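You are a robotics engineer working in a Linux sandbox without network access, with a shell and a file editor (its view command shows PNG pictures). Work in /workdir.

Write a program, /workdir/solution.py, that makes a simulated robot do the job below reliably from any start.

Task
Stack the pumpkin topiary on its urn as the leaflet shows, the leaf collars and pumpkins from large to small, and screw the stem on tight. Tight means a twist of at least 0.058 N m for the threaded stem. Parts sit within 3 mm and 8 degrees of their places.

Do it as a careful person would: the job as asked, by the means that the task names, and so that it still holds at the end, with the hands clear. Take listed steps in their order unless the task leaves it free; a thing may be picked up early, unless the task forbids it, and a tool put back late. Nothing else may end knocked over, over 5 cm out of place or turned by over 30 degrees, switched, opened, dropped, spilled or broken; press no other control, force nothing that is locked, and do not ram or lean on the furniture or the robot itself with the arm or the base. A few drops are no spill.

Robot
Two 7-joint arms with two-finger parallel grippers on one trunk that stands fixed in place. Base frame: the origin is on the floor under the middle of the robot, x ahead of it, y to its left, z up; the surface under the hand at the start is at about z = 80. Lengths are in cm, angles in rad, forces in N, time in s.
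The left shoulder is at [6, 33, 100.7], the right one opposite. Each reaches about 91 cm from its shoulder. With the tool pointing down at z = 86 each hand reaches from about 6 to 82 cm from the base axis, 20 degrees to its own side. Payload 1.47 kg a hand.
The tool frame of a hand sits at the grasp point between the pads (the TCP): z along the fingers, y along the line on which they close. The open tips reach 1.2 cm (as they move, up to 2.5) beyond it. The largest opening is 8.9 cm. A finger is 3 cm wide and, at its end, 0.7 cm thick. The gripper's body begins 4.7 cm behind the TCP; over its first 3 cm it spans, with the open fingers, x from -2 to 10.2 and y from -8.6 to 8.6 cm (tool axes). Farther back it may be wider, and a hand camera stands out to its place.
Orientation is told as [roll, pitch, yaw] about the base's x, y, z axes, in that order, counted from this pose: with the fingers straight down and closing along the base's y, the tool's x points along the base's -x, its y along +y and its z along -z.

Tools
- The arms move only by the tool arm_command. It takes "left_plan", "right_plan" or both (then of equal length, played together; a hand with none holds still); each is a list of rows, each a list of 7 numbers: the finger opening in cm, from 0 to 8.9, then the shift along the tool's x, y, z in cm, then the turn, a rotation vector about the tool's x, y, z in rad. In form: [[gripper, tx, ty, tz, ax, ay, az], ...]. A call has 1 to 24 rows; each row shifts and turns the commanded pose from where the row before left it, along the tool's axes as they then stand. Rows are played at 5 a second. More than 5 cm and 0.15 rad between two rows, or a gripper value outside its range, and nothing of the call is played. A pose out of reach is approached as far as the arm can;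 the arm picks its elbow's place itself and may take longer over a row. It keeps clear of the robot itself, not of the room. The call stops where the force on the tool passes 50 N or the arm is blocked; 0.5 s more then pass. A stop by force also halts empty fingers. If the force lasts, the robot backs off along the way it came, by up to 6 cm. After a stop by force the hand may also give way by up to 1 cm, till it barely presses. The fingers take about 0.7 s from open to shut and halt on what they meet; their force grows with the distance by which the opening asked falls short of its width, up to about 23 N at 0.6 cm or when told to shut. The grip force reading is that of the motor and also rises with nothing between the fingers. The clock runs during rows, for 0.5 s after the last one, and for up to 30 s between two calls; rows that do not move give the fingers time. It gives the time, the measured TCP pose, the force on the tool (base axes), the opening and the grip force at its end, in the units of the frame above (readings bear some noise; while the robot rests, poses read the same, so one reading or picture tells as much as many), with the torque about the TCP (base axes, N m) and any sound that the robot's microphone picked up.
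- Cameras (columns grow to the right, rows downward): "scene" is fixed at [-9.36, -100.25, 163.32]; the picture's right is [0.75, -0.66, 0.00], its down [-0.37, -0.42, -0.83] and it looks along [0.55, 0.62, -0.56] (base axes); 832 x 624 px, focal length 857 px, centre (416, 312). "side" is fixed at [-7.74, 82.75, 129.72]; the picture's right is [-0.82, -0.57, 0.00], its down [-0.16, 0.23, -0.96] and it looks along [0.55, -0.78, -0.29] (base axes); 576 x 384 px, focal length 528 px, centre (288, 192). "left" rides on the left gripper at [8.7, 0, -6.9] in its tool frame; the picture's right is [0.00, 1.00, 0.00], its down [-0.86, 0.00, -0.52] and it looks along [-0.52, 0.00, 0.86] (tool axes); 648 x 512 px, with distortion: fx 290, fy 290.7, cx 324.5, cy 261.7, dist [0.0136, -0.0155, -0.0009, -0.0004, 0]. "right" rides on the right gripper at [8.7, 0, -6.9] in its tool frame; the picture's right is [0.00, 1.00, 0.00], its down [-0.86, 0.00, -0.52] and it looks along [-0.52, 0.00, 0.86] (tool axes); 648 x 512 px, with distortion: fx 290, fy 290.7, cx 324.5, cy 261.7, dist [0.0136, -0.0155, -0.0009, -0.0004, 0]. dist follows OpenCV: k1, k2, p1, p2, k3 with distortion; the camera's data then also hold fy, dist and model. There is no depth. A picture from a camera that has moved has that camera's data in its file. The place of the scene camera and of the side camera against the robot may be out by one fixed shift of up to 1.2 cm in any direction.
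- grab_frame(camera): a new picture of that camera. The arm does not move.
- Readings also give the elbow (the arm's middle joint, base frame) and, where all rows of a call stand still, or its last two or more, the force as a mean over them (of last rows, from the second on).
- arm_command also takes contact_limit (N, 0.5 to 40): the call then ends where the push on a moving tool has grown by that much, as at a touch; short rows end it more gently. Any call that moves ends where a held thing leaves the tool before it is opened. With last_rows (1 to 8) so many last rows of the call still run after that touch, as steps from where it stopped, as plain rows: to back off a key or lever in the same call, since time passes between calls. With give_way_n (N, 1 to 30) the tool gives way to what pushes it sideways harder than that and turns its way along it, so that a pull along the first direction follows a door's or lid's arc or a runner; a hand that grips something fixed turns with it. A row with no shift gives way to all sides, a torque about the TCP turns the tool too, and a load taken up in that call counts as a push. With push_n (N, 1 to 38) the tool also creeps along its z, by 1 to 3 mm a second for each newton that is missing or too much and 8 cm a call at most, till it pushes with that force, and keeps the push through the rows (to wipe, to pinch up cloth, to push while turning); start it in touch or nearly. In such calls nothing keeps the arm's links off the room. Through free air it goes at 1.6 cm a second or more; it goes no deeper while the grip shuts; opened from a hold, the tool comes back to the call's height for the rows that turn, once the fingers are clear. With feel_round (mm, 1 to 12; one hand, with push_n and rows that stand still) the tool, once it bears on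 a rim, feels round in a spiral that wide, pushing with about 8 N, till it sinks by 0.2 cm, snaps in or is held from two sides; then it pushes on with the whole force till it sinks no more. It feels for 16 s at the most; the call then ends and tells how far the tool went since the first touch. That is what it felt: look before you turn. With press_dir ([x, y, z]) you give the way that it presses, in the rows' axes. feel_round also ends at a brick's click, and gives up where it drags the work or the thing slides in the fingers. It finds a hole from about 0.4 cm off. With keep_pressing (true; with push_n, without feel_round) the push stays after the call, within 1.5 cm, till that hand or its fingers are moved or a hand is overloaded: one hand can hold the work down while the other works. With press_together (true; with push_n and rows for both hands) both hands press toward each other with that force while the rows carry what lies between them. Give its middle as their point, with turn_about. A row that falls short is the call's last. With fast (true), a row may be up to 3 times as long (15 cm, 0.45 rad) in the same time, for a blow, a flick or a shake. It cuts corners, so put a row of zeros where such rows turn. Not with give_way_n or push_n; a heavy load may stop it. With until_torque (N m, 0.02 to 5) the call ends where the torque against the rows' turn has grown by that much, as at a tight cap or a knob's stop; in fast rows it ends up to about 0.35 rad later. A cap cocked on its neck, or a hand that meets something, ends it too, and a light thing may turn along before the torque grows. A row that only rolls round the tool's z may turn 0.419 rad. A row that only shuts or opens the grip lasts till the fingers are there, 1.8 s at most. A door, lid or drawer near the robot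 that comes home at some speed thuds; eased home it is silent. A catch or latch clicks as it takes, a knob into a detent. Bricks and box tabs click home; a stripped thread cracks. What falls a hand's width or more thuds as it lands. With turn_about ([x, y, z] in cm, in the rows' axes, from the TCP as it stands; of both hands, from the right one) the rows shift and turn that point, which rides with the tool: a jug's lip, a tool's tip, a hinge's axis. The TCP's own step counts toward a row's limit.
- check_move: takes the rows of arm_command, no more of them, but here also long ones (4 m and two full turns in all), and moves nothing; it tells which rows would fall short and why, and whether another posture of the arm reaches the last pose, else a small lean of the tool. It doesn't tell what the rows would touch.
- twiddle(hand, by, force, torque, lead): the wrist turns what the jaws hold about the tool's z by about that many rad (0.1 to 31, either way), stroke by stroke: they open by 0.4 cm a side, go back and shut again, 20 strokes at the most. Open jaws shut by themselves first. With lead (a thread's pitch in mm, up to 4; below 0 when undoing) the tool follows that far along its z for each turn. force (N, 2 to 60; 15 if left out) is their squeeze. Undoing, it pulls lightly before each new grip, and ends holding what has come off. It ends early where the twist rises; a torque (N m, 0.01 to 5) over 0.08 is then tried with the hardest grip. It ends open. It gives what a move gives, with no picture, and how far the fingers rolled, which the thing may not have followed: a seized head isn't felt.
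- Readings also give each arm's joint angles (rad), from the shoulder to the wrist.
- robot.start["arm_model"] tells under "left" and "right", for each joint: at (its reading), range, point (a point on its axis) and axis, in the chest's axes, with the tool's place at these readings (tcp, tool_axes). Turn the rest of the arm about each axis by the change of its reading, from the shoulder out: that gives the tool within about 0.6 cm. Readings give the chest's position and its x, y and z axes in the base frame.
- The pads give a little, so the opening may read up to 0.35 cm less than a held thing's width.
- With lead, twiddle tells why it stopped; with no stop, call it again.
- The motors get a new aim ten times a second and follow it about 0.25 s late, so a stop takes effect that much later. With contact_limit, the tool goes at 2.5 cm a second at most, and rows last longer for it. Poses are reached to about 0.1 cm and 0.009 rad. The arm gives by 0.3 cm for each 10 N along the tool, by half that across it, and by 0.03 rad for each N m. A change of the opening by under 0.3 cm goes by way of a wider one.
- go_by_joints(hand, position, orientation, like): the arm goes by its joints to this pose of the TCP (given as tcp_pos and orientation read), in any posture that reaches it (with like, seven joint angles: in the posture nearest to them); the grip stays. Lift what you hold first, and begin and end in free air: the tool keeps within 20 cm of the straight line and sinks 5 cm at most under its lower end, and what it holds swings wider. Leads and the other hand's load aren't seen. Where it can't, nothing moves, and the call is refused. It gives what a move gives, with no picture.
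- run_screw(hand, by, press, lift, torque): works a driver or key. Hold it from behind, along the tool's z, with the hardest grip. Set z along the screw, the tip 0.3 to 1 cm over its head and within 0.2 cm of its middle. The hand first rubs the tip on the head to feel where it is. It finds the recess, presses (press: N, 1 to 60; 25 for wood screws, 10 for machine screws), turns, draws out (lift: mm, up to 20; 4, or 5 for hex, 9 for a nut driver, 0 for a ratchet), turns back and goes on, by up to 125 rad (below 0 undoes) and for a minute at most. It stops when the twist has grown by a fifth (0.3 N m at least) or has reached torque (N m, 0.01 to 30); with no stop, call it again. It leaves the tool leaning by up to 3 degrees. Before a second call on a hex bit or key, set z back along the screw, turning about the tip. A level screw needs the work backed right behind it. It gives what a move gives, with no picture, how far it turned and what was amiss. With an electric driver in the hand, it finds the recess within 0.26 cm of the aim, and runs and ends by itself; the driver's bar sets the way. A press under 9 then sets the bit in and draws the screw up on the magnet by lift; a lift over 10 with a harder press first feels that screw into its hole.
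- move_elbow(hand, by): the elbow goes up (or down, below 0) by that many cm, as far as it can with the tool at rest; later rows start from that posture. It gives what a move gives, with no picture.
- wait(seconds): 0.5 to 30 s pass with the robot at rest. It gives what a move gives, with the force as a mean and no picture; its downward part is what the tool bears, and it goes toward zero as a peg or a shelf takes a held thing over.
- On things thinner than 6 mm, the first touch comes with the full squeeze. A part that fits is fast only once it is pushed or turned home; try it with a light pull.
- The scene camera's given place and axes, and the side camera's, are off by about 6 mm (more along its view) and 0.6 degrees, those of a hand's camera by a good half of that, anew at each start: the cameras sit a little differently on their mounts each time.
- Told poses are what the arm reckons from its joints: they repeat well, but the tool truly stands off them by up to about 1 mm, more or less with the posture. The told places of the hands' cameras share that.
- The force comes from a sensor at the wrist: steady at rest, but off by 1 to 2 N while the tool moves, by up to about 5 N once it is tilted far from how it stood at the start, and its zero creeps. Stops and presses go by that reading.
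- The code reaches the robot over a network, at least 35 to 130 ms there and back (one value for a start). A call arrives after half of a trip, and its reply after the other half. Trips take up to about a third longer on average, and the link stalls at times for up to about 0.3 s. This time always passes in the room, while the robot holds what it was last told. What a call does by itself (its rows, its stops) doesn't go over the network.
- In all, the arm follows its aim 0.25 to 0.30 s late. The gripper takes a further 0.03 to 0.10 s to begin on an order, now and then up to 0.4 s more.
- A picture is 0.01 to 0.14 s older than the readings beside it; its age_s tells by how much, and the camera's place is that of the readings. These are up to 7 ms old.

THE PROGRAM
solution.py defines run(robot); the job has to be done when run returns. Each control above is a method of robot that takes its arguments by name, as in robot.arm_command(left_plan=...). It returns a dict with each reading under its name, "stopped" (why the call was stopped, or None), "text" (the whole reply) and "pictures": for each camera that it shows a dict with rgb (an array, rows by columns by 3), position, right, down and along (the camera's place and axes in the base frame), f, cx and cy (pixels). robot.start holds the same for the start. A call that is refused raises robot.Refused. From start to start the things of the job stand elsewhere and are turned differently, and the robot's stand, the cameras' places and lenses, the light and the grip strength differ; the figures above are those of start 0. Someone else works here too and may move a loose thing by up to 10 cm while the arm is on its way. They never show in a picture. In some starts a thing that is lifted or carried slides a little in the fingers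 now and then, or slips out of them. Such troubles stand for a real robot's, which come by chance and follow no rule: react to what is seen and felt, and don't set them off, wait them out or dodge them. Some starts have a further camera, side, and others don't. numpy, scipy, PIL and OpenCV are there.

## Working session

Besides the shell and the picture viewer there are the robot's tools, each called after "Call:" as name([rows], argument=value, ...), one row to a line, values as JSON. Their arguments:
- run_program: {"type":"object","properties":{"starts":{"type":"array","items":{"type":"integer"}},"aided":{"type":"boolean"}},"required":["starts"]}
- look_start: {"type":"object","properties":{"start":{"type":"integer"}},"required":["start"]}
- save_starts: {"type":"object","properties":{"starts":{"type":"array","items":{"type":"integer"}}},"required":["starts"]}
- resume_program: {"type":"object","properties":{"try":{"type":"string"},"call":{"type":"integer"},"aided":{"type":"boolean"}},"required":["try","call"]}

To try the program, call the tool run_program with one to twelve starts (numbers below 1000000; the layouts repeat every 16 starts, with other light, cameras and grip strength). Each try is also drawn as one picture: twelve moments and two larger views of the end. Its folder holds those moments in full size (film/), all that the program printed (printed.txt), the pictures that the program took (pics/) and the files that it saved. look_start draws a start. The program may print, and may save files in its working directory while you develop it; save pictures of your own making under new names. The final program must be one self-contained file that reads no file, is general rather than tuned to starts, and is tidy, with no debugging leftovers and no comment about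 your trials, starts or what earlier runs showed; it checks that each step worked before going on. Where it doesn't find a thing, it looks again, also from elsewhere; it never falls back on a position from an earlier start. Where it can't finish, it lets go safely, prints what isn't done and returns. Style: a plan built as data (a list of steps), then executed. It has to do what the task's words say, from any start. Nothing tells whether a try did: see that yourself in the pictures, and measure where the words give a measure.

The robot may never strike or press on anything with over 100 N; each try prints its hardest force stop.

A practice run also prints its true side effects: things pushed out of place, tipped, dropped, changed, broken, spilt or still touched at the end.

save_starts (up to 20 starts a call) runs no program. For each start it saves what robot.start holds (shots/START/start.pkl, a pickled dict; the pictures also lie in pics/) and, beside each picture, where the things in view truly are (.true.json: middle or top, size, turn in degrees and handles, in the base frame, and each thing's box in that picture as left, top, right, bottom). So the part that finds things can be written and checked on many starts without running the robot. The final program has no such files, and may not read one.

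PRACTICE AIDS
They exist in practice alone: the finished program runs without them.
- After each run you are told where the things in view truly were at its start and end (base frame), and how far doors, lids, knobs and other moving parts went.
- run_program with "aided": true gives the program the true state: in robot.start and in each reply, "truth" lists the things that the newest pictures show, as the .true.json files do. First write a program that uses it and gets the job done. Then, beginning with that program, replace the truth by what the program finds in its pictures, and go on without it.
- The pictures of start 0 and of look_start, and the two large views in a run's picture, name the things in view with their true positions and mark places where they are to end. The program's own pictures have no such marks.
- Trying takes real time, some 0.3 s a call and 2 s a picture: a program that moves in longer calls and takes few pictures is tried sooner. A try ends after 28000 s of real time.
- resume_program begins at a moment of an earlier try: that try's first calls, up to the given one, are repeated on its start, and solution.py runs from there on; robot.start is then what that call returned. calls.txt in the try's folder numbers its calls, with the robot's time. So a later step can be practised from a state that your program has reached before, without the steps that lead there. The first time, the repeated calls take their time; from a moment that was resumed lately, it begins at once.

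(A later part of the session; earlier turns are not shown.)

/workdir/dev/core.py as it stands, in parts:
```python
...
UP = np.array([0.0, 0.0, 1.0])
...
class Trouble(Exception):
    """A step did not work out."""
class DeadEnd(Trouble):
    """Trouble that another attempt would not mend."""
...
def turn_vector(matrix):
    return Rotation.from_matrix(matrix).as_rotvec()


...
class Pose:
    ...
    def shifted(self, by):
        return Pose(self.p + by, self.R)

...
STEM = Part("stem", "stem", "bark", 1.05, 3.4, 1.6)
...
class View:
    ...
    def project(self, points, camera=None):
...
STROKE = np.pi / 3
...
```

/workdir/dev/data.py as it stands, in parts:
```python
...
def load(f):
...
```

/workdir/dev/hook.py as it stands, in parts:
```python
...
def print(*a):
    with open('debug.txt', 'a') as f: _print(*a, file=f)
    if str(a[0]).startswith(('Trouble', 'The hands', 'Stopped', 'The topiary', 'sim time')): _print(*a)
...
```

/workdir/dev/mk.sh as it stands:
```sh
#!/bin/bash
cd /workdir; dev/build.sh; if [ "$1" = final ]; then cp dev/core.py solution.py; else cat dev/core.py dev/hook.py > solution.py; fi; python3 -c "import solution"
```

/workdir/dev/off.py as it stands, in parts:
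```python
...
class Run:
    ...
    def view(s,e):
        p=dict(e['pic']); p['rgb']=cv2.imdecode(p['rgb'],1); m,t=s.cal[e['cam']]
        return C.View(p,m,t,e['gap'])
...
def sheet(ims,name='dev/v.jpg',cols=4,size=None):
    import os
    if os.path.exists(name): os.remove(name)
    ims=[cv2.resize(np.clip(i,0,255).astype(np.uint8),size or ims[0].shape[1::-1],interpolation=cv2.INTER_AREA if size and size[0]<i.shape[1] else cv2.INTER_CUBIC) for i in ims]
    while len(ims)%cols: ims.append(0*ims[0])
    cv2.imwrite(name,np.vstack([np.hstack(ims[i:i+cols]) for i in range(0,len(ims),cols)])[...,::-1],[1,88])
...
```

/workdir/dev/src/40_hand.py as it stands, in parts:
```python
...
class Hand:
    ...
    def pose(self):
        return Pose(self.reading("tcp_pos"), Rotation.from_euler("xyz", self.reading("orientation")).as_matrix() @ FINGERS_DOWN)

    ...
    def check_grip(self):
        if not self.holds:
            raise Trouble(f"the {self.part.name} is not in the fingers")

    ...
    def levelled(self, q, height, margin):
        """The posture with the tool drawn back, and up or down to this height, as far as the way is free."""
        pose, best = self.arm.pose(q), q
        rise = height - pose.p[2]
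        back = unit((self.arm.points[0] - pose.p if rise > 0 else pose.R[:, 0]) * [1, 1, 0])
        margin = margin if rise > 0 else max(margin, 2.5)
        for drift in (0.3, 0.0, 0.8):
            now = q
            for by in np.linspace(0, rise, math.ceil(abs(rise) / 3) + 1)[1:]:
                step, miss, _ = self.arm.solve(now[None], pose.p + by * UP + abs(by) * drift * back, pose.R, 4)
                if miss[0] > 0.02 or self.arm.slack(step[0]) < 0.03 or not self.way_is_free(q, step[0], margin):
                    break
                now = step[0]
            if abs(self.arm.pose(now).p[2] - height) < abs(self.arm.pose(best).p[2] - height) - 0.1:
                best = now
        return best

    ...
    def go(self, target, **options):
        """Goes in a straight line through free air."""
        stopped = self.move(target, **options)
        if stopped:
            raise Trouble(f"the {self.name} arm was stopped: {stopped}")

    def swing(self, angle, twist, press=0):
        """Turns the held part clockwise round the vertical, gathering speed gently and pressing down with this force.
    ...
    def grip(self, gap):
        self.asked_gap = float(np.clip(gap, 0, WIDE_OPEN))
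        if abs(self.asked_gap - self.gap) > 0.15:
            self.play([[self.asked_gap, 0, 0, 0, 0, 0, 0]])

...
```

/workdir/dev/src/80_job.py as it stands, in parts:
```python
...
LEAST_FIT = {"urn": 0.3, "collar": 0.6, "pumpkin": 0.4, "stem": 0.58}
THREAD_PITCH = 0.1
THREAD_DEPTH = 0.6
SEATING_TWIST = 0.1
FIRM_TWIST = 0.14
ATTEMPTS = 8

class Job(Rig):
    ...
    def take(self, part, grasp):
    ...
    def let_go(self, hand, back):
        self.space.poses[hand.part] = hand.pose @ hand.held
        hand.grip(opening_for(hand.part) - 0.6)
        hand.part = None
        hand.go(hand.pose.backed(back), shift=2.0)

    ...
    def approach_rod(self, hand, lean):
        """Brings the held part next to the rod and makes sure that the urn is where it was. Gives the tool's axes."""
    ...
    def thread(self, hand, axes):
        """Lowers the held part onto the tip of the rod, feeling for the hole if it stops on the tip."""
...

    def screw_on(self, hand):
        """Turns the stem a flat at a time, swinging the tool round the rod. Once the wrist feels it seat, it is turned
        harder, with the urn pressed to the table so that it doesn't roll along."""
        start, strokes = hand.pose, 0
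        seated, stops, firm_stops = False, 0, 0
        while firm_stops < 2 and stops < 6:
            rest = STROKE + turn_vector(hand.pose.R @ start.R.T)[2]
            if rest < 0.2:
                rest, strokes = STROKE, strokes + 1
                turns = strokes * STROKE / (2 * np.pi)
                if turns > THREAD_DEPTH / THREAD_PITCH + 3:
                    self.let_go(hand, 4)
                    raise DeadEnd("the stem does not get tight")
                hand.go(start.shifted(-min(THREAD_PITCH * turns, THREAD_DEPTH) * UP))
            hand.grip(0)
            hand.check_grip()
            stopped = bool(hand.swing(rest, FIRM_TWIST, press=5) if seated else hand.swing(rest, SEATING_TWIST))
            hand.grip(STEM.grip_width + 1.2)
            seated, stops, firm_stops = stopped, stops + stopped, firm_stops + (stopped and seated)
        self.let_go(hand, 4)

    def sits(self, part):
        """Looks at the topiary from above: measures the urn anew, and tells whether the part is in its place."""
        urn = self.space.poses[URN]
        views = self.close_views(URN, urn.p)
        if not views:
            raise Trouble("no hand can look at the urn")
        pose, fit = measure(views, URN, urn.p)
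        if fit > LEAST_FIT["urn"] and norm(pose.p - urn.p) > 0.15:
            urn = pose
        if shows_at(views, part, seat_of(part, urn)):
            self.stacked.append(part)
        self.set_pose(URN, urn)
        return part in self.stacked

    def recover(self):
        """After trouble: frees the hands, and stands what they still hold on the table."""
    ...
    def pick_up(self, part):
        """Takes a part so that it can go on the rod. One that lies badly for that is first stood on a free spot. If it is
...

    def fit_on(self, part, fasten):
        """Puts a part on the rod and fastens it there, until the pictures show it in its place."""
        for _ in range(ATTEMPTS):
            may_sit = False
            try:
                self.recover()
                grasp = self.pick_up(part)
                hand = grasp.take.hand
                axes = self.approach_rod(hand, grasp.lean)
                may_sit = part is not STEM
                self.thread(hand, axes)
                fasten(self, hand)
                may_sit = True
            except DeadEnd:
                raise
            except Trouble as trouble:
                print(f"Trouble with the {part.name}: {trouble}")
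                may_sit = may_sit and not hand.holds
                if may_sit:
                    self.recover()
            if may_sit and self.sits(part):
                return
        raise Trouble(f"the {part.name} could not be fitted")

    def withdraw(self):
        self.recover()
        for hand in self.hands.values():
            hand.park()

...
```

```bash
cd /workdir && python3 - <<'E'
p='dev/src/40_hand.py'; s=open(p).read()
s=s.replace("margin = margin if rise > 0 else max(margin, 2.5)","margin = margin if rise > 0 else max(margin, 1.5)")
open(p,'w').write(s)
p='dev/src/80_job.py'; s=open(p).read()
a=s.index('    def screw_on'); b=s.index('    def sits')
s=s[:a]+'''    def screw_on(self, hand):
        """Turns the stem a flat at a time, swinging the tool round the rod. Once the wrist feels it seat, or the thread
        is used up, it is turned harder, with the urn pressed to the table so that it doesn't roll along."""
        start, strokes = hand.pose, 0
        stopped, stops, firm_stops = False, 0, 0
        while firm_stops < 2 and stops < 6:
            rest = STROKE + turn_vector(hand.pose.R @ start.R.T)[2]
            if rest < 0.2:
                rest, strokes = STROKE, strokes + 1
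                if strokes > 1.5 * THREAD_STROKES:
                    self.let_go(hand, 4)
                    raise DeadEnd("the stem does not get tight")
                hand.go(start.shifted(-min(strokes / THREAD_STROKES, 1) * THREAD_DEPTH * UP))
            hand.grip(0)
            hand.check_grip()
            firm = stopped or strokes >= THREAD_STROKES
            stopped = bool(hand.swing(rest, FIRM_TWIST, press=5) if firm else hand.swing(rest, SEATING_TWIST))
            hand.grip(STEM.grip_width + 1.2)
            stops, firm_stops = stops + stopped, firm_stops + (stopped and firm)
        self.let_go(hand, 4)
        if strokes < THREAD_STROKES / 2:
            raise DeadEnd("the stem jams before it is home")

'''+s[b:]
s=s.replace('''THREAD_PITCH = 0.1
THREAD_DEPTH = 0.6
''','''THREAD_DEPTH = 0.6
THREAD_STROKES = 36
''')
a=s.index('    def fit_on'); b=s.index('    def withdraw')
s=s[:a]+'''    def fit_on(self, part, fasten):
        """Puts a part on the rod and fastens it there, until the pictures show it in its place."""
        may_sit = False
        for _ in range(ATTEMPTS):
            try:
                self.recover()
                if may_sit and self.sits(part):
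                    return
                may_sit = False
                grasp = self.pick_up(part)
                hand = grasp.take.hand
                axes = self.approach_rod(hand, grasp.lean)
                may_sit = part is not STEM
                self.thread(hand, axes)
                fasten(self, hand)
                may_sit = True
            except DeadEnd:
                raise
            except Trouble as trouble:
                print(f"Trouble with the {part.name}: {trouble}")
                may_sit = may_sit and not any(hand.holds for hand in self.hands.values())
        raise Trouble(f"the {part.name} could not be fitted")

'''+s[b:]
s=s.replace("ATTEMPTS = 8","ATTEMPTS = 10")
open(p,'w').write(s)
E
dev/mk.sh; python3 - <<'E'
import json,glob
for s in range(16):
    T={}
    for f in glob.glob(f'/workdir/shots/{s}/pics/*.true.json')+glob.glob(f'/workdir/shots/{s}/*.true.json'):
        d=json.load(open(f)); d=d if isinstance(d,list) else d.get('things',d)
        for t in d:
            n=t['name']
            if n=='leaf collar': n={8.4:'cL',6.8:'cM',5.7:'cS'}[t['size'][0]]
            n={'large topiary pumpkin':'pL','middle-sized topiary pumpkin':'pM','small topiary pumpkin':'pS','threaded stem':'st','topiary urn':'urn','topiary leaflet':'leaf'}.get(n,n)
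            T[n]=t
    print(s,' '.join(f"{n}({T[n]['centre'][0]:.0f},{T[n]['centre'][1]:.0f})" + (f"t{T[n]['tilt']}" if T[n].get('tilt',0)>4 and n!='leaf' else '') for n in ('urn','leaf','cL','cM','cS','pL','pM','pS','st') if n in T))
E
```

```text
0 urn(65,-15) cL(74,-47)t14 cM(46,-28)t8 cS(54,-48) pL(49,-12) pM(66,2) pS(50,14) st(46,-4)
1 urn(51,-15) cL(57,-51) cM(64,-30) cS(51,-39) pL(62,11) pM(64,-0) pS(76,9) st(54,-31)
2 urn(55,-15) cL(66,-53)t14 cM(56,-32) cS(53,-54)t16 pL(70,-4)t29 pM(82,15)t180 pS(62,13) st(53,-1)t94
3 urn(70,-14) cL(75,-42) cM(69,-24) cS(58,-51) pL(56,-15) pM(49,4)t180 pS(57,-25) st(65,-36)
4 urn(57,-16) cL(59,-33) cM(47,-30)t16 cS(54,-54) pL(45,-3) pM(72,13)t29 pS(46,-20) st(68,-19)
5 urn(48,-13) cL(61,-51) cM(63,-22) cS(48,-42) pL(48,13) pM(66,-10) pS(44,-1)t118 st(58,-41)
6 urn(66,-14) cL(63,-52)t13 cM(62,-36) cS(47,-54)t11 pL(55,-21) pM(58,11) pS(45,-6) st(51,-39)
7 urn(67,-3) cL(69,-37) cM(71,-16) cS(56,-39)t19 pL(56,6) pM(55,16) pS(73,15) st(76,4)
8 urn(64,-11) cL(77,-36)t10 cM(51,4) cS(60,-31) pL(51,-7) pM(73,5) pS(66,10) st(62,-44)
9 urn(60,-22) cL(56,-58)t10 cM(48,-14) cS(45,-33)t16 pL(49,10)t25 pM(60,3) pS(46,-23) st(69,-18)
10 urn(58,-17) cL(65,-51) cM(45,-32)t14 cS(45,-22) pL(54,14) pM(60,-2) pS(45,-4) st(48,-56)t94
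11 urn(63,-13) cL(66,-54)t8 cM(71,-34) cS(50,-20) pL(49,14)t8 pM(51,-7) pS(62,-24) st(62,-45)
12 urn(68,2) cL(71,-40)t10 cM(49,-21)t10 cS(52,-40)t18 pL(54,28) pM(50,-2) pS(60,14) st(58,-7)
13 urn(47,-5) cL(52,-45)t10 cM(66,-9) cS(46,-24)t15 pL(44,24)t20 pM(76,19) pS(55,2)t180 st(64,1)
14 urn(63,-8) cL(72,-40)t15 cM(50,-27) cS(50,-43)t16 pL(50,2) pM(64,19) pS(65,-2)t180 st(48,-9)
15 urn(59,-0) cL(60,-35) cM(51,-14)t17 cS(47,-39)t19 pL(56,23) pM(59,10)t22 pS(65,-10) st(47,-1)
```

Call:
run_program(starts=[61,63,49,50,51,53], aided=true)

```text
start 61: the program ran to its end; ended at 985 s after 566 calls; force stops 0; side effects: leaf brown was pushed out of place; picture: runs/031_start61/film.png
truly, at the start (base frame, cm): topiary urn middle [46.8, -4.8, 91.5], turned 83.0 degrees; leaf collar middle [51.9, -45.0, 81.2], turned -28.0 degrees; large topiary pumpkin middle [44.0, 23.8, 82.6], turned 97.0 degrees; leaf collar middle [66.2, -9.3, 80.8], turned -13.0 degrees; middle-sized topiary pumpkin middle [76.3, 18.7, 81.9], turned 54.0 degrees; leaf collar middle [45.6, -24.5, 81.4], turned 44.0 degrees; small topiary pumpkin middle [55.0, 2.1, 81.6], turned 170.0 degrees; threaded stem middle [63.5, 1.4, 81.7], turned -115.0 degrees; mini pumpkin middle [51.7, 38.0, 83.6], turned 118.0 degrees; topiary pumpkin board middle [56.0, 17.6, 80.4], turned -87.0 degrees; mini pumpkin middle [58.0, 39.5, 83.6], turned -5.0 degrees; wooden crate middle [55.0, 46.0, 85.5], turned 0.0 degrees; tall foam gourd middle [57.0, 46.7, 87.5], turned -76.0 degrees; topiary collar board middle [58.8, -30.6, 80.4], turned -87.0 degrees; mini pumpkin middle [72.7, 38.0, 83.6], turned -47.0 degrees
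truly, at the end (base frame, cm): topiary urn middle [46.8, -4.8, 91.5], turned 77.0 degrees; leaf collar middle [46.9, -4.7, 86.8], turned 32.0 degrees; large topiary pumpkin middle [46.9, -4.8, 89.8], turned 14.0 degrees; leaf collar middle [46.8, -4.9, 92.8], turned 10.0 degrees; middle-sized topiary pumpkin middle [46.9, -4.8, 95.5], turned -14.0 degrees; leaf collar middle [46.8, -4.8, 98.2], turned 162.0 degrees; small topiary pumpkin middle [46.8, -4.8, 100.6], turned 177.0 degrees; threaded stem middle [46.8, -4.8, 103.9], turned -154.0 degrees; tall foam gourd middle [57.0, 46.7, 87.5], turned -76.0 degrees; wooden crate middle [55.0, 46.0, 85.5], turned 0.0 degrees; mini pumpkin middle [58.0, 39.5, 83.6], turned -5.0 degrees
truly, parts that move: lantern door turns from 0 (shut) to 120 (open) degrees: 0 at the start, 0 to 0 on the way, 0 at the end; middle bench drawer slides from 0 (shut) to 360 (open) mm: 0 at the start, 0 to 0 on the way, 0 at the end
The topiary is stacked and its stem is tight.
sim time 985.0 calls 566 pics 89 cpu 56

start 63: the program ran to its end; ended at 1045 s after 582 calls; force stops 0; side effects: none; picture: runs/031_start63/film.png
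truly, at the start (base frame, cm): topiary urn middle [59.4, -0.1, 91.5], turned -80.0 degrees; leaf collar middle [60.0, -35.0, 81.7], turned 95.0 degrees; large topiary pumpkin middle [56.0, 22.9, 83.1], turned 15.0 degrees; leaf collar middle [51.0, -13.8, 81.6], turned -174.0 degrees; middle-sized topiary pumpkin middle [59.4, 9.8, 82.3], turned -173.0 degrees; leaf collar middle [47.2, -38.7, 81.5], turned 14.0 degrees; small topiary pumpkin middle [64.6, -9.7, 81.6], turned -8.0 degrees; threaded stem middle [47.3, -1.4, 81.7], turned -84.0 degrees; topiary pumpkin board middle [55.7, 20.4, 80.4], turned -74.0 degrees; topiary collar board middle [57.2, -27.0, 80.4], turned -96.0 degrees
truly, at the end (base frame, cm): topiary urn middle [59.4, -0.2, 91.5], turned -85.0 degrees; leaf collar middle [59.4, -0.1, 86.8], turned 135.0 degrees; large topiary pumpkin middle [59.4, -0.3, 89.8], turned -21.0 degrees; leaf collar middle [59.5, -0.2, 92.8], turned -174.0 degrees; middle-sized topiary pumpkin middle [59.4, -0.2, 95.5], turned 25.0 degrees; leaf collar middle [59.4, -0.3, 98.2], turned 25.0 degrees; small topiary pumpkin middle [59.4, -0.2, 100.6], turned -16.0 degrees; threaded stem middle [59.4, -0.2, 103.9], turned -80.0 degrees; tall foam gourd middle [57.0, 51.7, 87.5], turned -76.0 degrees; wooden crate middle [55.0, 51.0, 85.5], turned 0.0 degrees; fabric maple leaf middle [51.5, -46.3, 80.0], its own corners [[55.6, -44.9, 80.0], [47.8, -43.9, 80.0], [46.9, -48.3, 80.0], [55.4, -49.4, 80.0]], 100% lying open
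truly, parts that move: lantern door turns from 0 (shut) to 120 (open) degrees: 0 at the start, 0 to 0 on the way, 0 at the end; middle bench drawer slides from 0 (shut) to 360 (open) mm: 0 at the start, 0 to 0 on the way, 0 at the end; left bench drawer slides from 0 (shut) to 360 (open) mm: 0 at the start, 0 to 0 on the way, 0 at the end
The topiary is stacked and its stem is tight.
sim time 1044.8 calls 582 pics 89 cpu 47

start 49: the program ran to its end; ended at 958 s after 539 calls; force stops 0; side effects: none; picture: runs/031_start49/film.png
truly, at the start (base frame, cm): topiary urn middle [51.3, -15.2, 91.5], turned -156.0 degrees; leaf collar middle [56.9, -51.1, 81.7], turned 33.0 degrees; large topiary pumpkin middle [62.3, 10.8, 83.1], turned -72.0 degrees; leaf collar middle [64.0, -30.1, 81.7], turned -133.0 degrees; middle-sized topiary pumpkin middle [64.5, -0.2, 82.8], turned 70.0 degrees; leaf collar middle [50.6, -39.4, 81.7], turned 104.0 degrees; small topiary pumpkin middle [76.3, 9.2, 81.6], turned -101.0 degrees; threaded stem middle [54.2, -30.9, 82.6], turned 44.0 degrees; mini pumpkin middle [56.7, 28.0, 83.6], turned 118.0 degrees; topiary pumpkin board middle [61.1, 4.7, 80.4], turned -84.0 degrees; mini pumpkin middle [63.0, 29.5, 83.6], turned -5.0 degrees; wooden crate middle [60.0, 36.0, 85.5], turned 0.0 degrees; tall foam gourd middle [62.0, 36.7, 87.5], turned -76.0 degrees
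truly, at the end (base frame, cm): topiary urn middle [51.4, -15.1, 91.5], turned -159.0 degrees; leaf collar middle [51.3, -15.0, 86.8], turned 76.0 degrees; large topiary pumpkin middle [51.3, -15.0, 89.8], turned -135.0 degrees; leaf collar middle [51.3, -15.1, 92.8], turned -117.0 degrees; middle-sized topiary pumpkin middle [51.4, -15.1, 95.5], turned 51.0 degrees; leaf collar middle [51.3, -15.1, 98.2], turned 160.0 degrees; small topiary pumpkin middle [51.3, -15.1, 100.6], turned -121.0 degrees; threaded stem middle [51.4, -15.1, 103.9], turned 40.0 degrees
truly, parts that move: middle bench drawer slides from 0 (shut) to 360 (open) mm: 0 at the start, 0 to 0 on the way, 0 at the end; right bench drawer slides from 0 (shut) to 360 (open) mm: 0 at the start, 0 to 0 on the way, 0 at the end; lantern door turns from 0 (shut) to 120 (open) degrees: 0 at the start, 0 to 0 on the way, 0 at the end; left bench drawer slides from 0 (shut) to 360 (open) mm: 0 at the start, 0 to 0 on the way, 0 at the end
Trouble with the middle leaf collar: the middle leaf collar is not in the fingers
The topiary is stacked and its stem is tight.
sim time 957.6 calls 539 pics 81 cpu 47

start 50: the program ran to its end; ended at 1226 s after 741 calls; force stops 0; side effects: none; picture: runs/031_start50/film.png
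truly, at the start (base frame, cm): topiary urn middle [54.9, -14.8, 91.5], turned -149.0 degrees; leaf collar middle [65.8, -53.2, 81.5], turned 140.0 degrees; large topiary pumpkin middle [69.5, -4.2, 82.7], turned -4.0 degrees; leaf collar middle [55.6, -32.1, 81.7], turned 12.0 degrees; middle-sized topiary pumpkin middle [81.8, 15.2, 81.9], turned 176.0 degrees; leaf collar middle [52.8, -54.3, 81.5], turned 76.0 degrees; small topiary pumpkin middle [62.5, 13.4, 82.5], turned 97.0 degrees; threaded stem middle [52.8, -0.8, 80.9], turned -90.0 degrees; wooden crate middle [60.0, 36.0, 85.5], turned 0.0 degrees; mini pumpkin middle [63.0, 29.5, 83.6], turned -5.0 degrees; tall foam gourd middle [62.0, 36.7, 87.5], turned -76.0 degrees; topiary pumpkin board middle [64.7, 6.3, 80.4], turned -88.0 degrees
truly, at the end (base frame, cm): topiary urn middle [54.8, -14.6, 91.5], turned -151.0 degrees; leaf collar middle [54.7, -14.6, 86.8], turned 179.0 degrees; large topiary pumpkin middle [54.8, -14.7, 89.8], turned 178.0 degrees; leaf collar middle [54.8, -14.6, 92.8], turned 43.0 degrees; middle-sized topiary pumpkin middle [54.8, -14.6, 95.5], turned 143.0 degrees; leaf collar middle [54.8, -14.6, 98.2], turned 130.0 degrees; small topiary pumpkin middle [54.8, -14.6, 100.6], turned 112.0 degrees; threaded stem middle [54.8, -14.6, 103.9], turned -49.0 degrees
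truly, parts that move: middle bench drawer slides from 0 (shut) to 360 (open) mm: 0 at the start, 0 to 0 on the way, 0 at the end; right bench drawer slides from 0 (shut) to 360 (open) mm: 0 at the start, 0 to 0 on the way, 0 at the end; lantern door turns from 0 (shut) to 120 (open) degrees: 0 at the start, 0 to 0 on the way, 0 at the end; left bench drawer slides from 0 (shut) to 360 (open) mm: 0 at the start, 0 to 0 on the way, 0 at the end
Trouble with the large pumpkin: the right arm was stopped: stopped (right hand): the held thing left the tool; the commanded pose is now the measured one
Trouble with the middle leaf collar: the middle leaf collar is not in the fingers
Trouble with the small pumpkin: the right arm was stopped: stopped (right hand): the held thing left the tool; the commanded pose is now the measured one
The topiary is stacked and its stem is tight.
sim time 1225.9 calls 741 pics 125 cpu 68

start 51: the program ran to its end; ended at 855 s after 506 calls; force stops 0; side effects: none; picture: runs/031_start51/film.png
truly, at the start (base frame, cm): topiary urn middle [70.2, -13.7, 91.5], turned 180.0 degrees; leaf collar middle [75.2, -42.2, 81.7], turned 111.0 degrees; large topiary pumpkin middle [56.0, -15.0, 82.2], turned -37.0 degrees; leaf collar middle [68.7, -24.1, 80.8], turned -81.0 degrees; middle-sized topiary pumpkin middle [48.6, 4.1, 81.9], turned 161.0 degrees; leaf collar middle [58.4, -51.1, 81.7], turned -168.0 degrees; small topiary pumpkin middle [57.0, -25.2, 81.6], turned -130.0 degrees; threaded stem middle [65.1, -36.1, 82.6], turned -19.0 degrees; topiary pumpkin board middle [66.5, 6.6, 80.4], turned -95.0 degrees; mini pumpkin middle [61.7, 28.0, 83.6], turned 118.0 degrees
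truly, at the end (base frame, cm): topiary urn middle [70.2, -13.6, 91.5], turned 179.0 degrees; leaf collar middle [70.2, -13.6, 86.8], turned 140.0 degrees; large topiary pumpkin middle [70.3, -13.6, 89.8], turned -53.0 degrees; leaf collar middle [70.3, -13.6, 92.8], turned -53.0 degrees; middle-sized topiary pumpkin middle [70.3, -13.6, 95.5], turned 129.0 degrees; leaf collar middle [70.3, -13.7, 98.2], turned -126.0 degrees; small topiary pumpkin middle [70.3, -13.6, 100.6], turned -148.0 degrees; threaded stem middle [70.2, -13.6, 103.9], turned 9.0 degrees
truly, parts that move: middle bench drawer slides from 0 (shut) to 360 (open) mm: 0 at the start, 0 to 0 on the way, 0 at the end; lantern door turns from 0 (shut) to 120 (open) degrees: 0 at the start, 0 to 0 on the way, 0 at the end
The topiary is stacked and its stem is tight.
sim time 855.1 calls 506 pics 74 cpu 31

start 53: the program ran to its end; ended at 909 s after 514 calls; force stops 0; side effects: none; picture: runs/031_start53/film.png
truly, at the start (base frame, cm): topiary urn middle [48.5, -12.6, 91.5], turned 34.0 degrees; leaf collar middle [61.3, -50.7, 81.7], turned -22.0 degrees; large topiary pumpkin middle [47.8, 13.1, 83.1], turned -20.0 degrees; leaf collar middle [63.0, -21.9, 80.8], turned 9.0 degrees; middle-sized topiary pumpkin middle [66.3, -10.1, 81.9], turned -8.0 degrees; leaf collar middle [48.4, -42.3, 81.7], turned 97.0 degrees; small topiary pumpkin middle [44.2, -0.9, 82.1], turned 62.0 degrees; threaded stem middle [58.0, -41.3, 82.6], turned -12.0 degrees; mini pumpkin middle [51.7, 28.0, 83.6], turned 118.0 degrees; topiary pumpkin board middle [57.5, 6.8, 80.4], turned -81.0 degrees; mini pumpkin middle [58.0, 29.5, 83.6], turned -5.0 degrees; wooden crate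 middle [55.0, 36.0, 85.5], turned 0.0 degrees; tall foam gourd middle [57.0, 36.7, 87.5], turned -76.0 degrees
truly, at the end (base frame, cm): topiary urn middle [48.5, -12.6, 91.5], turned 34.0 degrees; leaf collar middle [48.6, -12.6, 86.8], turned 23.0 degrees; large topiary pumpkin middle [48.5, -12.6, 89.8], turned -65.0 degrees; leaf collar middle [48.5, -12.7, 92.8], turned 39.0 degrees; middle-sized topiary pumpkin middle [48.5, -12.6, 95.5], turned 5.0 degrees; leaf collar middle [48.5, -12.6, 98.2], turned 141.0 degrees; small topiary pumpkin middle [48.5, -12.6, 100.6], turned 48.0 degrees; threaded stem middle [48.5, -12.6, 103.9], turned 19.0 degrees; tall foam gourd middle [57.0, 36.7, 87.5], turned -76.0 degrees; wooden crate middle [55.0, 36.0, 85.5], turned 0.0 degrees; mini pumpkin middle [51.7, 28.0, 83.6], turned 118.0 degrees; fabric maple leaf middle [51.5, -61.3, 80.0], its own corners [[55.6, -59.9, 80.0], [47.8, -58.9, 80.0], [46.9, -63.3, 80.0], [55.4, -64.4, 80.0]], 100% lying open; mini pumpkin middle [58.0, 29.5, 83.6], turned -5.0 degrees; topiary collar board middle [58.7, -42.1, 80.4], turned -95.0 degrees
truly, parts that move: lantern door turns from 0 (shut) to 120 (open) degrees: 0 at the start, 0 to 0 on the way, 0 at the end; middle bench drawer slides from 0 (shut) to 360 (open) mm: 0 at the start, 0 to 0 on the way, 0 at the end
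The topiary is stacked and its stem is tight.
sim time 909.2 calls 514 pics 82 cpu 48
```

```bash
cd /workdir; for s in 49 50; do echo == $s; grep -E -B4 -A5 "Trouble" runs/031_start$s/debug.txt | cut -c1-220; done; echo; head -30 runs/031_start61/debug.txt | cut -c1-200; for s in 61 63 49 50 51 53; do grep swing runs/031_start$s/debug.txt | cut -c1-130| tail -5; echo; done
```

```text
== 49
== cM begins after call 136
  #144 measured cM [ 63.96 -30.08  81.55] tilt 1 fit 1.00 | err [-0.04  0.02 -0.15] tilt 0
  threading_grasp right lean 0.66 cost 2.6+2.0 to [ 50.83 -15.08  95.28] 1.4s
    #151 shows take cM True 0.85/0.48 true off 0.2
Trouble with the middle leaf collar: the middle leaf collar is not in the fingers
  #167 measured cM [ 64.65 -29.04  80.13] tilt 7 fit 0.00 | err [ 0.15  8.76 -1.57] tilt 0
  #175 measured cM [ 64.49 -37.81  81.6 ] tilt 0 fit 1.00 | err [-0.01 -0.01 -0.1 ] tilt 0
  threading_grasp right lean 0.66 cost 2.5+2.0 to [ 50.83 -15.08  95.28] 1.4s
    #180 shows take cM True 0.82/0.48 true off 0.1
    #186 HELD cM true-thought [ 0.05 -0.02  0.07] in tool [-0.08  0.04 -0.03] tilt 0 gap 2.6; urn true-thought [-0.05  0.02]
== 50
    #159 shows take pL True 0.81/0.49 true off 0.1
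    #165 HELD pL true-thought [-0.   -0.03 -0.05] in tool [0.01 0.02 0.06] tilt 0 gap 5.8; urn true-thought [-0.06  0.03]
    #165 carry [ 39.95 -12.67  88.87] [ 39.38 -12.98  91.  ] [47.63 -2.12 91.  ] [ 50.39  -6.9  109.38] top 91 dq 0.9 0.1s
    #167 approach_rod go_by_joints  stop=stopped (right hand): the held thing left the tool; the comm z=91.07 F=[-0.2  0.1  0. ] Tz=-0.01 gap=0.0 []
Trouble with the large pumpkin: the right arm was stopped: stopped (right hand): the held thing left the tool; the commanded pose is now the measured one
  #178 measured pL [46.21 -1.57 83.51] tilt 71 fit 0.00 | err [ -5.69 -15.97   1.31] tilt 180
  #230 measured pL [51.78 14.42 82.29] tilt 1 fit 0.60 | err [-0.12  0.02  0.09] tilt 180
  threading_grasp right lean 0.66 cost 3.2+3.3 to [ 54.81 -14.67  90.68] 1.2s
    #235 shows take pL True 0.90/0.49 true off 0.2
    #241 HELD pL true-thought [ 0.09  0.   -0.07] in tool [-0.03  0.03  0.11] tilt 179 gap 5.8; urn true-thought [-0.06  0.03]
--
== cM begins after call 261
  #269 measured cM [ 55.58 -32.19  81.56] tilt 2 fit 0.99 | err [-0.02 -0.09 -0.14] tilt 0
  threading_grasp right lean 0.66 cost 2.5+1.9 to [ 54.45 -14.69  95.28] 1.3s
    #274 shows take cM True 0.84/0.51 true off 0.2
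Trouble with the middle leaf collar: the middle leaf collar is not in the fingers
  #289 measured cM [ 56.78 -32.63  81.01] tilt 20 fit 0.00 | err [ 1.38  6.97 -0.69] tilt 0
  #295 measured cM [ 55.34 -39.64  81.62] tilt 1 fit 1.00 | err [-0.06 -0.04 -0.08] tilt 0
  threading_grasp right lean 0.66 cost 2.5+2.0 to [ 54.43 -14.83  95.28] 1.1s
    #301 shows take cM True 0.84/0.48 true off 0.1
    #307 HELD cM true-thought [0.06 0.06 0.11] in tool [-0.07  0.09 -0.09] tilt 1 gap 2.55; urn true-thought [-0.06  0.03]
--
    #450 shows take pS True 0.88/0.42 true off 0.1
    #456 HELD pS true-thought [ 0.01  0.05 -0.07] in tool [-0.03  0.    0.08] tilt 0 gap 4.12; urn true-thought [-0.06  0.03]
    #456 carry [61.9  11.33 90.81] [61.93 11.27 91.  ] [ 67.88 -18.95  91.  ] [ 44.6  -32.77  91.  ] [ 51.97 -20.01 109.42] top 94 dq 0.9 0.2s
    #458 approach_rod go_by_joints  stop=stopped (right hand): the held thing left the tool; the comm z=91.72 F=[ 0.3 -2.2  2.2] Tz=0.04 gap=0.0 []
Trouble with the small pumpkin: the right arm was stopped: stopped (right hand): the held thing left the tool; the commanded pose is now the measured one
  #471 measured pS [ 66.14 -20.87  80.38] tilt 71 fit 0.00 | err [10.64  3.43 -1.22] tilt 0
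  #480 measured pS [ 55.47 -24.3   81.7 ] tilt 1 fit 0.78 | err [-0.03  0.    0.1 ] tilt 0
  threading_grasp right lean 0.3 cost 2.1+1.6 to [ 54.69 -14.75 102.12] 1.3s
    #486 shows take pS True 0.84/0.44 true off 0.1
    #492 HELD pS true-thought [ 0.04  0.08 -0.1 ] in tool [-0.05 -0.04  0.12] tilt 0 gap 4.12; urn true-thought [-0.06  0.03]

  #54 measured urn [46.86 -4.83 86.  ] tilt 0 fit 0.97 | err [ 0.06 -0.03 -5.5 ] tilt 0
== cL begins after call 54
  #62 measured cL [ 51.98 -45.08  81.17] tilt 7 fit 1.00 | err [ 0.08 -0.08 -0.03] tilt 10
  threading_grasp None 0.0s
  moving_grasp right lean 0.0 cost 1.9+1.8 to [ 61.   -29.    83.79] 1.1s
    #65 shows take cL True 0.77/0.43 true off 0.1
    #71 HELD cL true-thought [-0.07  0.11 -0.01] in tool [ 0.1  -0.08  0.02] tilt 10 gap 2.61; urn true-thought [-0.06  0.03]
    #71 carry [ 51.79 -46.06  90.16] [ 51.54 -45.95  91.  ] [ 60.94 -29.    91.  ] [ 61.   -29.    90.79] top 91 dq 0.5 0.0s
    #76 set_down arm_command  stop=stopped in row 5 (right hand): LIMIT was asked; the commande z=84.02 F=[-0.3  0.2  1. ] Tz=0.0 gap=2.61 []
  #85 measured cL [ 61.05 -29.07  81.68] tilt 3 fit 1.00 | err [ 0.05 -0.07 -0.02] tilt 0
  threading_grasp right lean 0.66 cost 2.4+2.7 to [46.33 -4.83 89.28] 1.6s
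    #90 shows take cL True 0.68/0.39 true off 0.1
    #96 HELD cL true-thought [-0.04 -0.07  0.06] in tool [-0.07 -0.07 -0.02] tilt 1 gap 2.57; urn true-thought [-0.06  0.03]
    #96 carry [ 58.84 -25.41  90.  ] [ 52.94 -26.28 110.  ] [ 40.07   1.77 110.  ] [ 40.16   1.86 109.58] top 110 dq 0.7 0.6s
    #100 HELD cL true-thought [-0.03  0.01  0.06] in tool [-0.02 -0.01 -0.07] tilt 0 gap 2.57; urn true-thought [-0.06  0.03]
    #100 shows approach_rod urn True 0.83/0.29 true off 0.1
    #105 slide_down arm_command  stop=stopped in row 5 (right hand): LIMIT was asked; the commande z=89.30 F=[-0.4  0.4  0.9] Tz=-0.01 gap=2.57 []
  #117 measured urn [46.86 -4.85 86.  ] tilt 0 fit 0.77 | err [ 0.06 -0.05 -5.5 ] tilt 0
    #117 shows sits cL True 0.70/0.46 true off 0.1
== pL begins after call 117
  #125 measured pL [43.97 23.77 82.7 ] tilt 20 fit 0.59 | err [-0.03 -0.03  0.1 ] tilt 20
  threading_grasp None 0.0s
  moving_grasp right lean 0.0 cost 1.8+1.7 to [ 61.   -26.    83.92] 1.3s
    #130 shows take pL True 0.88/0.36 true off 0.1
    #136 HELD pL true-thought [ 0.   -0.03 -0.09] in tool [ 0.03 -0.03  0.09] tilt 21 gap 5.84; urn true-thought [-0.06  0.03]
    #136 carry [41.63 23.72 90.1 ] [41.47 23.44 91.  ] [ 61.   -26.    90.92] [ 61.   -26.    90.92] top 91 dq 0.9 0.0s
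    #140 set_down arm_command  stop=stopped in row 6 (right hand): LIMIT was asked; the commande z=84.04 F=[-0.5  0.2  0.4] Tz=0.0 gap=5.84 []
  #149 measured pL [ 61.04 -26.08  83.21] tilt 0 fit 0.56 | err [ 0.04 -0.08  0.11] tilt 0
  threading_grasp right lean 0.66 cost 2.5+3.4 to [46.64 -4.83 90.68] 1.5s
    #154 shows take pL True 0.77/0.52 true off 0.1
    #400 swing 1 60 0.1 None z 106.34 gap 1.55 urn [46.8, -4.9] y83 stem z 104.5 rel 273
    #537 swing 35 60 0.1 None z 105.77 gap 1.55 urn [46.8, -4.8] y82 stem z 103.9 rel 152
    #542 swing 36 60 0.1 None z 105.69 gap 1.58 urn [46.6, -4.9] y80 stem z 103.9 rel 210
    #547 swing 37 60 0.14 in row 8  z 105.80 gap 1.55 urn [46.8, -4.8] y76 stem z 103.9 rel 229
    #551 swing 38 41 0.14 in row 4  z 105.80 gap 1.55 urn [46.8, -4.8] y77 stem z 103.9 rel 231

    #415 swing 1 60 0.1 None z 106.68 gap 1.56 urn [59.3, -0.1] y-80 stem z 104.5 rel 36
    #552 swing 35 60 0.1 None z 106.09 gap 1.56 urn [59.4, 0.0] y-80 stem z 103.9 rel 280
    #557 swing 36 60 0.1 None z 106.12 gap 1.56 urn [59.4, 0.0] y-82 stem z 103.9 rel 337
    #562 swing 37 60 0.14 in row 7  z 106.14 gap 1.56 urn [59.4, -0.2] y-85 stem z 103.9 rel 354
    #566 swing 38 41 0.14 in row 4  z 106.13 gap 1.56 urn [59.4, -0.2] y-85 stem z 103.9 rel 355

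    #374 swing 1 60 0.1 None z 106.32 gap 1.6 urn [51.4, -15.2] y-156 stem z 104.5 rel 205
    #511 swing 35 60 0.1 None z 105.83 gap 1.6 urn [51.3, -15.2] y-157 stem z 103.9 rel 86
    #516 swing 36 60 0.1 None z 105.69 gap 1.6 urn [51.4, -15.1] y-159 stem z 103.9 rel 143
    #521 swing 37 60 0.14 in row 11 z 105.74 gap 1.56 urn [51.4, -15.1] y-159 stem z 103.9 rel 160
    #525 swing 38 26 0.14 in row 5  z 105.73 gap 1.56 urn [51.4, -15.1] y-159 stem z 103.9 rel 161

    #576 swing 1 60 0.1 None z 106.61 gap 1.56 urn [55.0, -14.8] y-147 stem z 104.5 rel 302
    #713 swing 35 60 0.1 None z 106.00 gap 1.56 urn [54.9, -14.7] y-148 stem z 103.9 rel 181
    #718 swing 36 60 0.1 None z 106.07 gap 1.56 urn [54.8, -14.6] y-151 stem z 103.9 rel 238
    #723 swing 37 60 0.14 in row 7  z 106.05 gap 1.56 urn [54.8, -14.6] y-151 stem z 103.9 rel 256
    #727 swing 38 41 0.14 in row 5  z 106.05 gap 1.56 urn [54.8, -14.6] y-151 stem z 103.9 rel 258

    #338 swing 1 60 0.1 None z 106.21 gap 1.59 urn [70.2, -13.6] y180 stem z 104.5 rel 214
    #475 swing 35 60 0.1 None z 105.68 gap 1.59 urn [70.2, -13.6] y179 stem z 103.9 rel 91
    #480 swing 36 60 0.1 None z 105.67 gap 1.59 urn [70.2, -13.6] y179 stem z 103.9 rel 151
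    #485 swing 37 60 0.14 in row 7  z 105.68 gap 1.59 urn [70.2, -13.6] y179 stem z 103.9 rel 166
    #489 swing 38 44 0.14 in row 5  z 105.68 gap 1.59 urn [70.2, -13.6] y179 stem z 103.9 rel 170

    #350 swing 1 60 0.1 None z 106.48 gap 1.61 urn [48.5, -12.6] y34 stem z 104.5 rel 60
    #487 swing 35 60 0.1 None z 105.96 gap 1.61 urn [48.5, -12.6] y34 stem z 103.9 rel 300
    #492 swing 36 60 0.1 None z 105.89 gap 1.61 urn [48.5, -12.6] y34 stem z 103.9 rel 0
    #497 swing 37 60 0.14 in row 8  z 105.82 gap 1.55 urn [48.5, -12.6] y34 stem z 103.9 rel 12
    #501 swing 38 38 0.14 in row 5  z 105.82 gap 1.55 urn [48.5, -12.6] y34 stem z 103.9 rel 15
```

View /workdir/runs/031_start61/film.png

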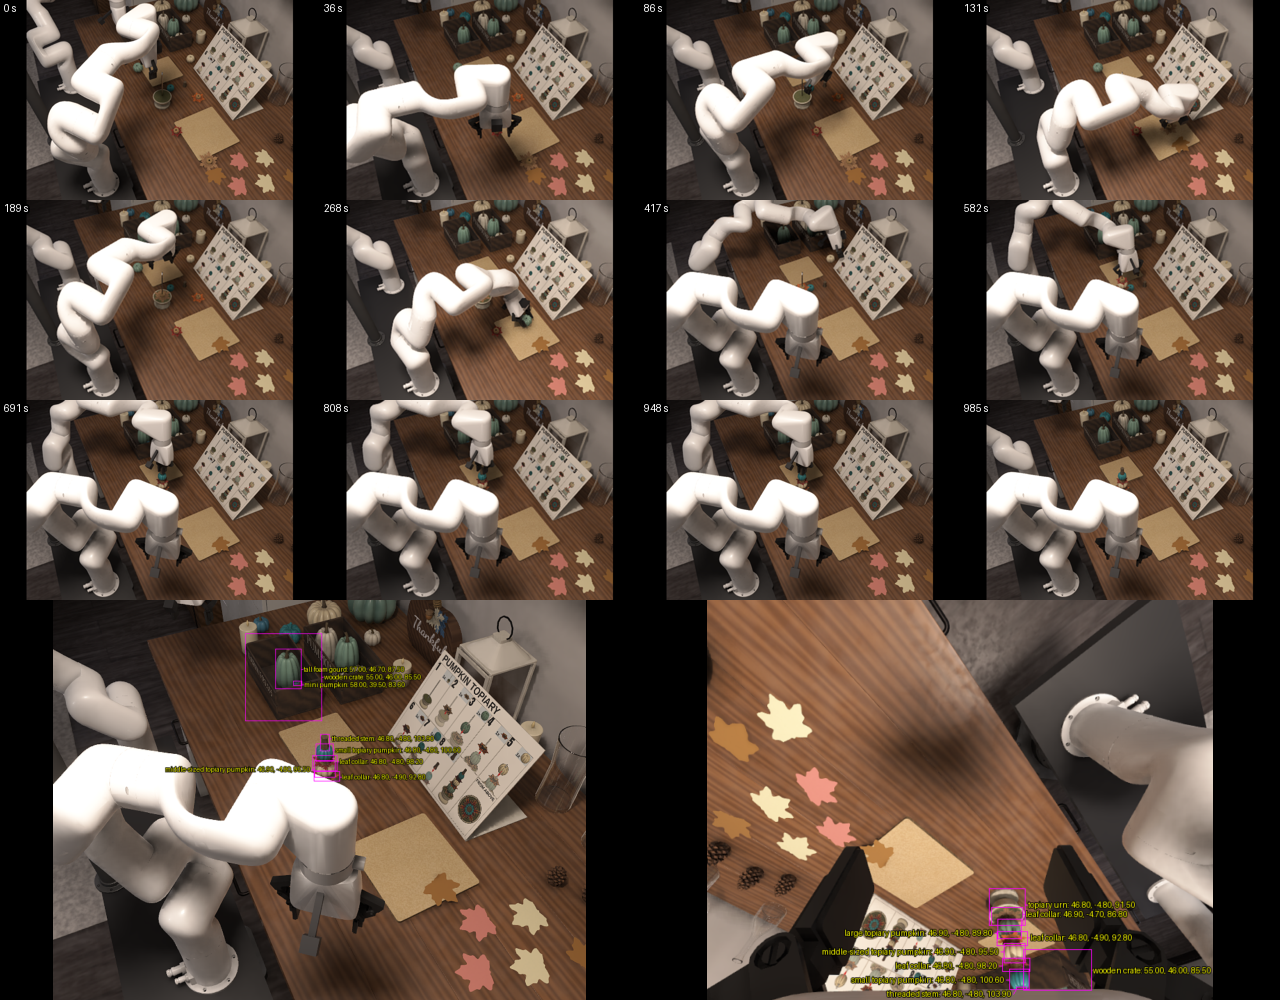

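```bash
cd /workdir && cat > dev/t1.py <<'E'
import sys; sys.path.insert(0,'/workdir/dev')
from off import *
r=Run('031_start61')
es=[e for e in r.L if 55<=e['n']<=100]
print([(e['n'],e['tag']) for e in es])
ims=[]
for e in es:
    v=r.view(e); c=v.project(np.array(e['T']['cL']['centre'])); x,y=int(np.clip(c[0],150,498)),int(np.clip(c[1],120,392))
    ims.append(v.rgb[y-120:y+120,x-150:x+150])
sheet(ims,cols=4,size=(450,360))
E
python3 dev/t1.py; ls dev/*.py; sed -n 1,60p dev/exp.py | cut -c1-200
```

```text
[(58, 'fit_on cL/pick_up cL/locate cL/inspect cL/close_views cL'), (60, 'fit_on cL/pick_up cL/locate cL/inspect cL/close_views cL'), (62, 'fit_on cL/pick_up cL/locate cL/inspect cL/close_views cL'), (65, 'fit_on cL/pick_up cL/stand_aside cL/take cL'), (71, 'fit_on cL/pick_up cL/stand_aside cL'), (81, 'fit_on cL/pick_up cL/locate cL/inspect cL/close_views cL'), (83, 'fit_on cL/pick_up cL/locate cL/inspect cL/close_views cL'), (85, 'fit_on cL/pick_up cL/locate cL/inspect cL/close_views cL'), (90, 'fit_on cL/pick_up cL/take cL'), (96, 'fit_on cL/pick_up cL'), (100, 'fit_on cL/approach_rod')]
dev/aid.py
dev/ba.py
dev/cache.py
dev/col.py
dev/col2.py
dev/collect.py
dev/colplot.py
dev/core.py
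dev/crops.py
dev/data.py
dev/exp.py
dev/exp2.py
dev/exp3.py
dev/exp4.py
dev/exp5.py
dev/exp_drop.py
dev/exp_head.py
dev/exp_stem.py
dev/exp_stem2.py
dev/fing.py
dev/fits.py
dev/gm.py
dev/hole.py
dev/hook.py
dev/kin.py
dev/lib0.py
dev/lobes.py
dev/off.py
dev/slips.py
dev/sum.py
dev/sum2.py
dev/t1.py
dev/t_a.py
dev/t_carry.py
dev/t_check.py
dev/t_fit.py
dev/t_park.py
dev/t_reach.py
dev/t_room.py
dev/t_room2.py
dev/t_survey.py

def _tr(hand):
    hand.rig.robot.grab_frame(camera='scene'); u, s = _T['urn'], _T['stem']
    return f"urn {u['centre'][:2]} y{u['yaw']:.0f} t{u['tilt']} stem {s['centre']} y{s['yaw']:.0f} rel {(u['yaw']-s['yaw'])%360:.0f}"
def screw_exp(self, hand):
    start = hand.pose; down = start.R.T @ -UP; axis = (start @ hand.held).p
    def swing(angle, **options):
        count = math.ceil(angle / 0.11)
        return hand.play([[hand.asked_gap, 0, 0, 0, *(down * angle / count).tolist()]] * count, turn_about=hand.held.p.tolist(), **options)
    def wrench():
        f = hand.reading('force'); return np.array([*f, 100 * (hand.reading('wrist_torque') + np.cross(hand.pose.p - axis, f) / 100)[2]])
    print('axis', axis, _tr(hand))
    for k in range(42):
        a = wrench(); hand.grip(0); b = wrench()
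        st = swing(STROKE, until_torque=0.1); c = wrench(); g = hand.gap; z = hand.pose.p[2]; an = -np.degrees(turn_vector(hand.pose.R @ start.R.T)[2])
        hand.grip(2.8); d = wrench()
        print(k, 'close', b - a, 'open', c - d, f'gap {g} z {z:.2f} an {an:.0f}', 'STOP' if st else '', _tr(hand) if k % 4 == 0 or k > 32 else '')
        hand.go(start.shifted(-min(THREAD_PITCH * (k + 1) / 6, THREAD_DEPTH) * UP))
    self.let_go(hand, 4)
PLAN = [(t, *[screw_exp if x is Job.screw_on else x for x in a]) for t, *a in PLAN]
```

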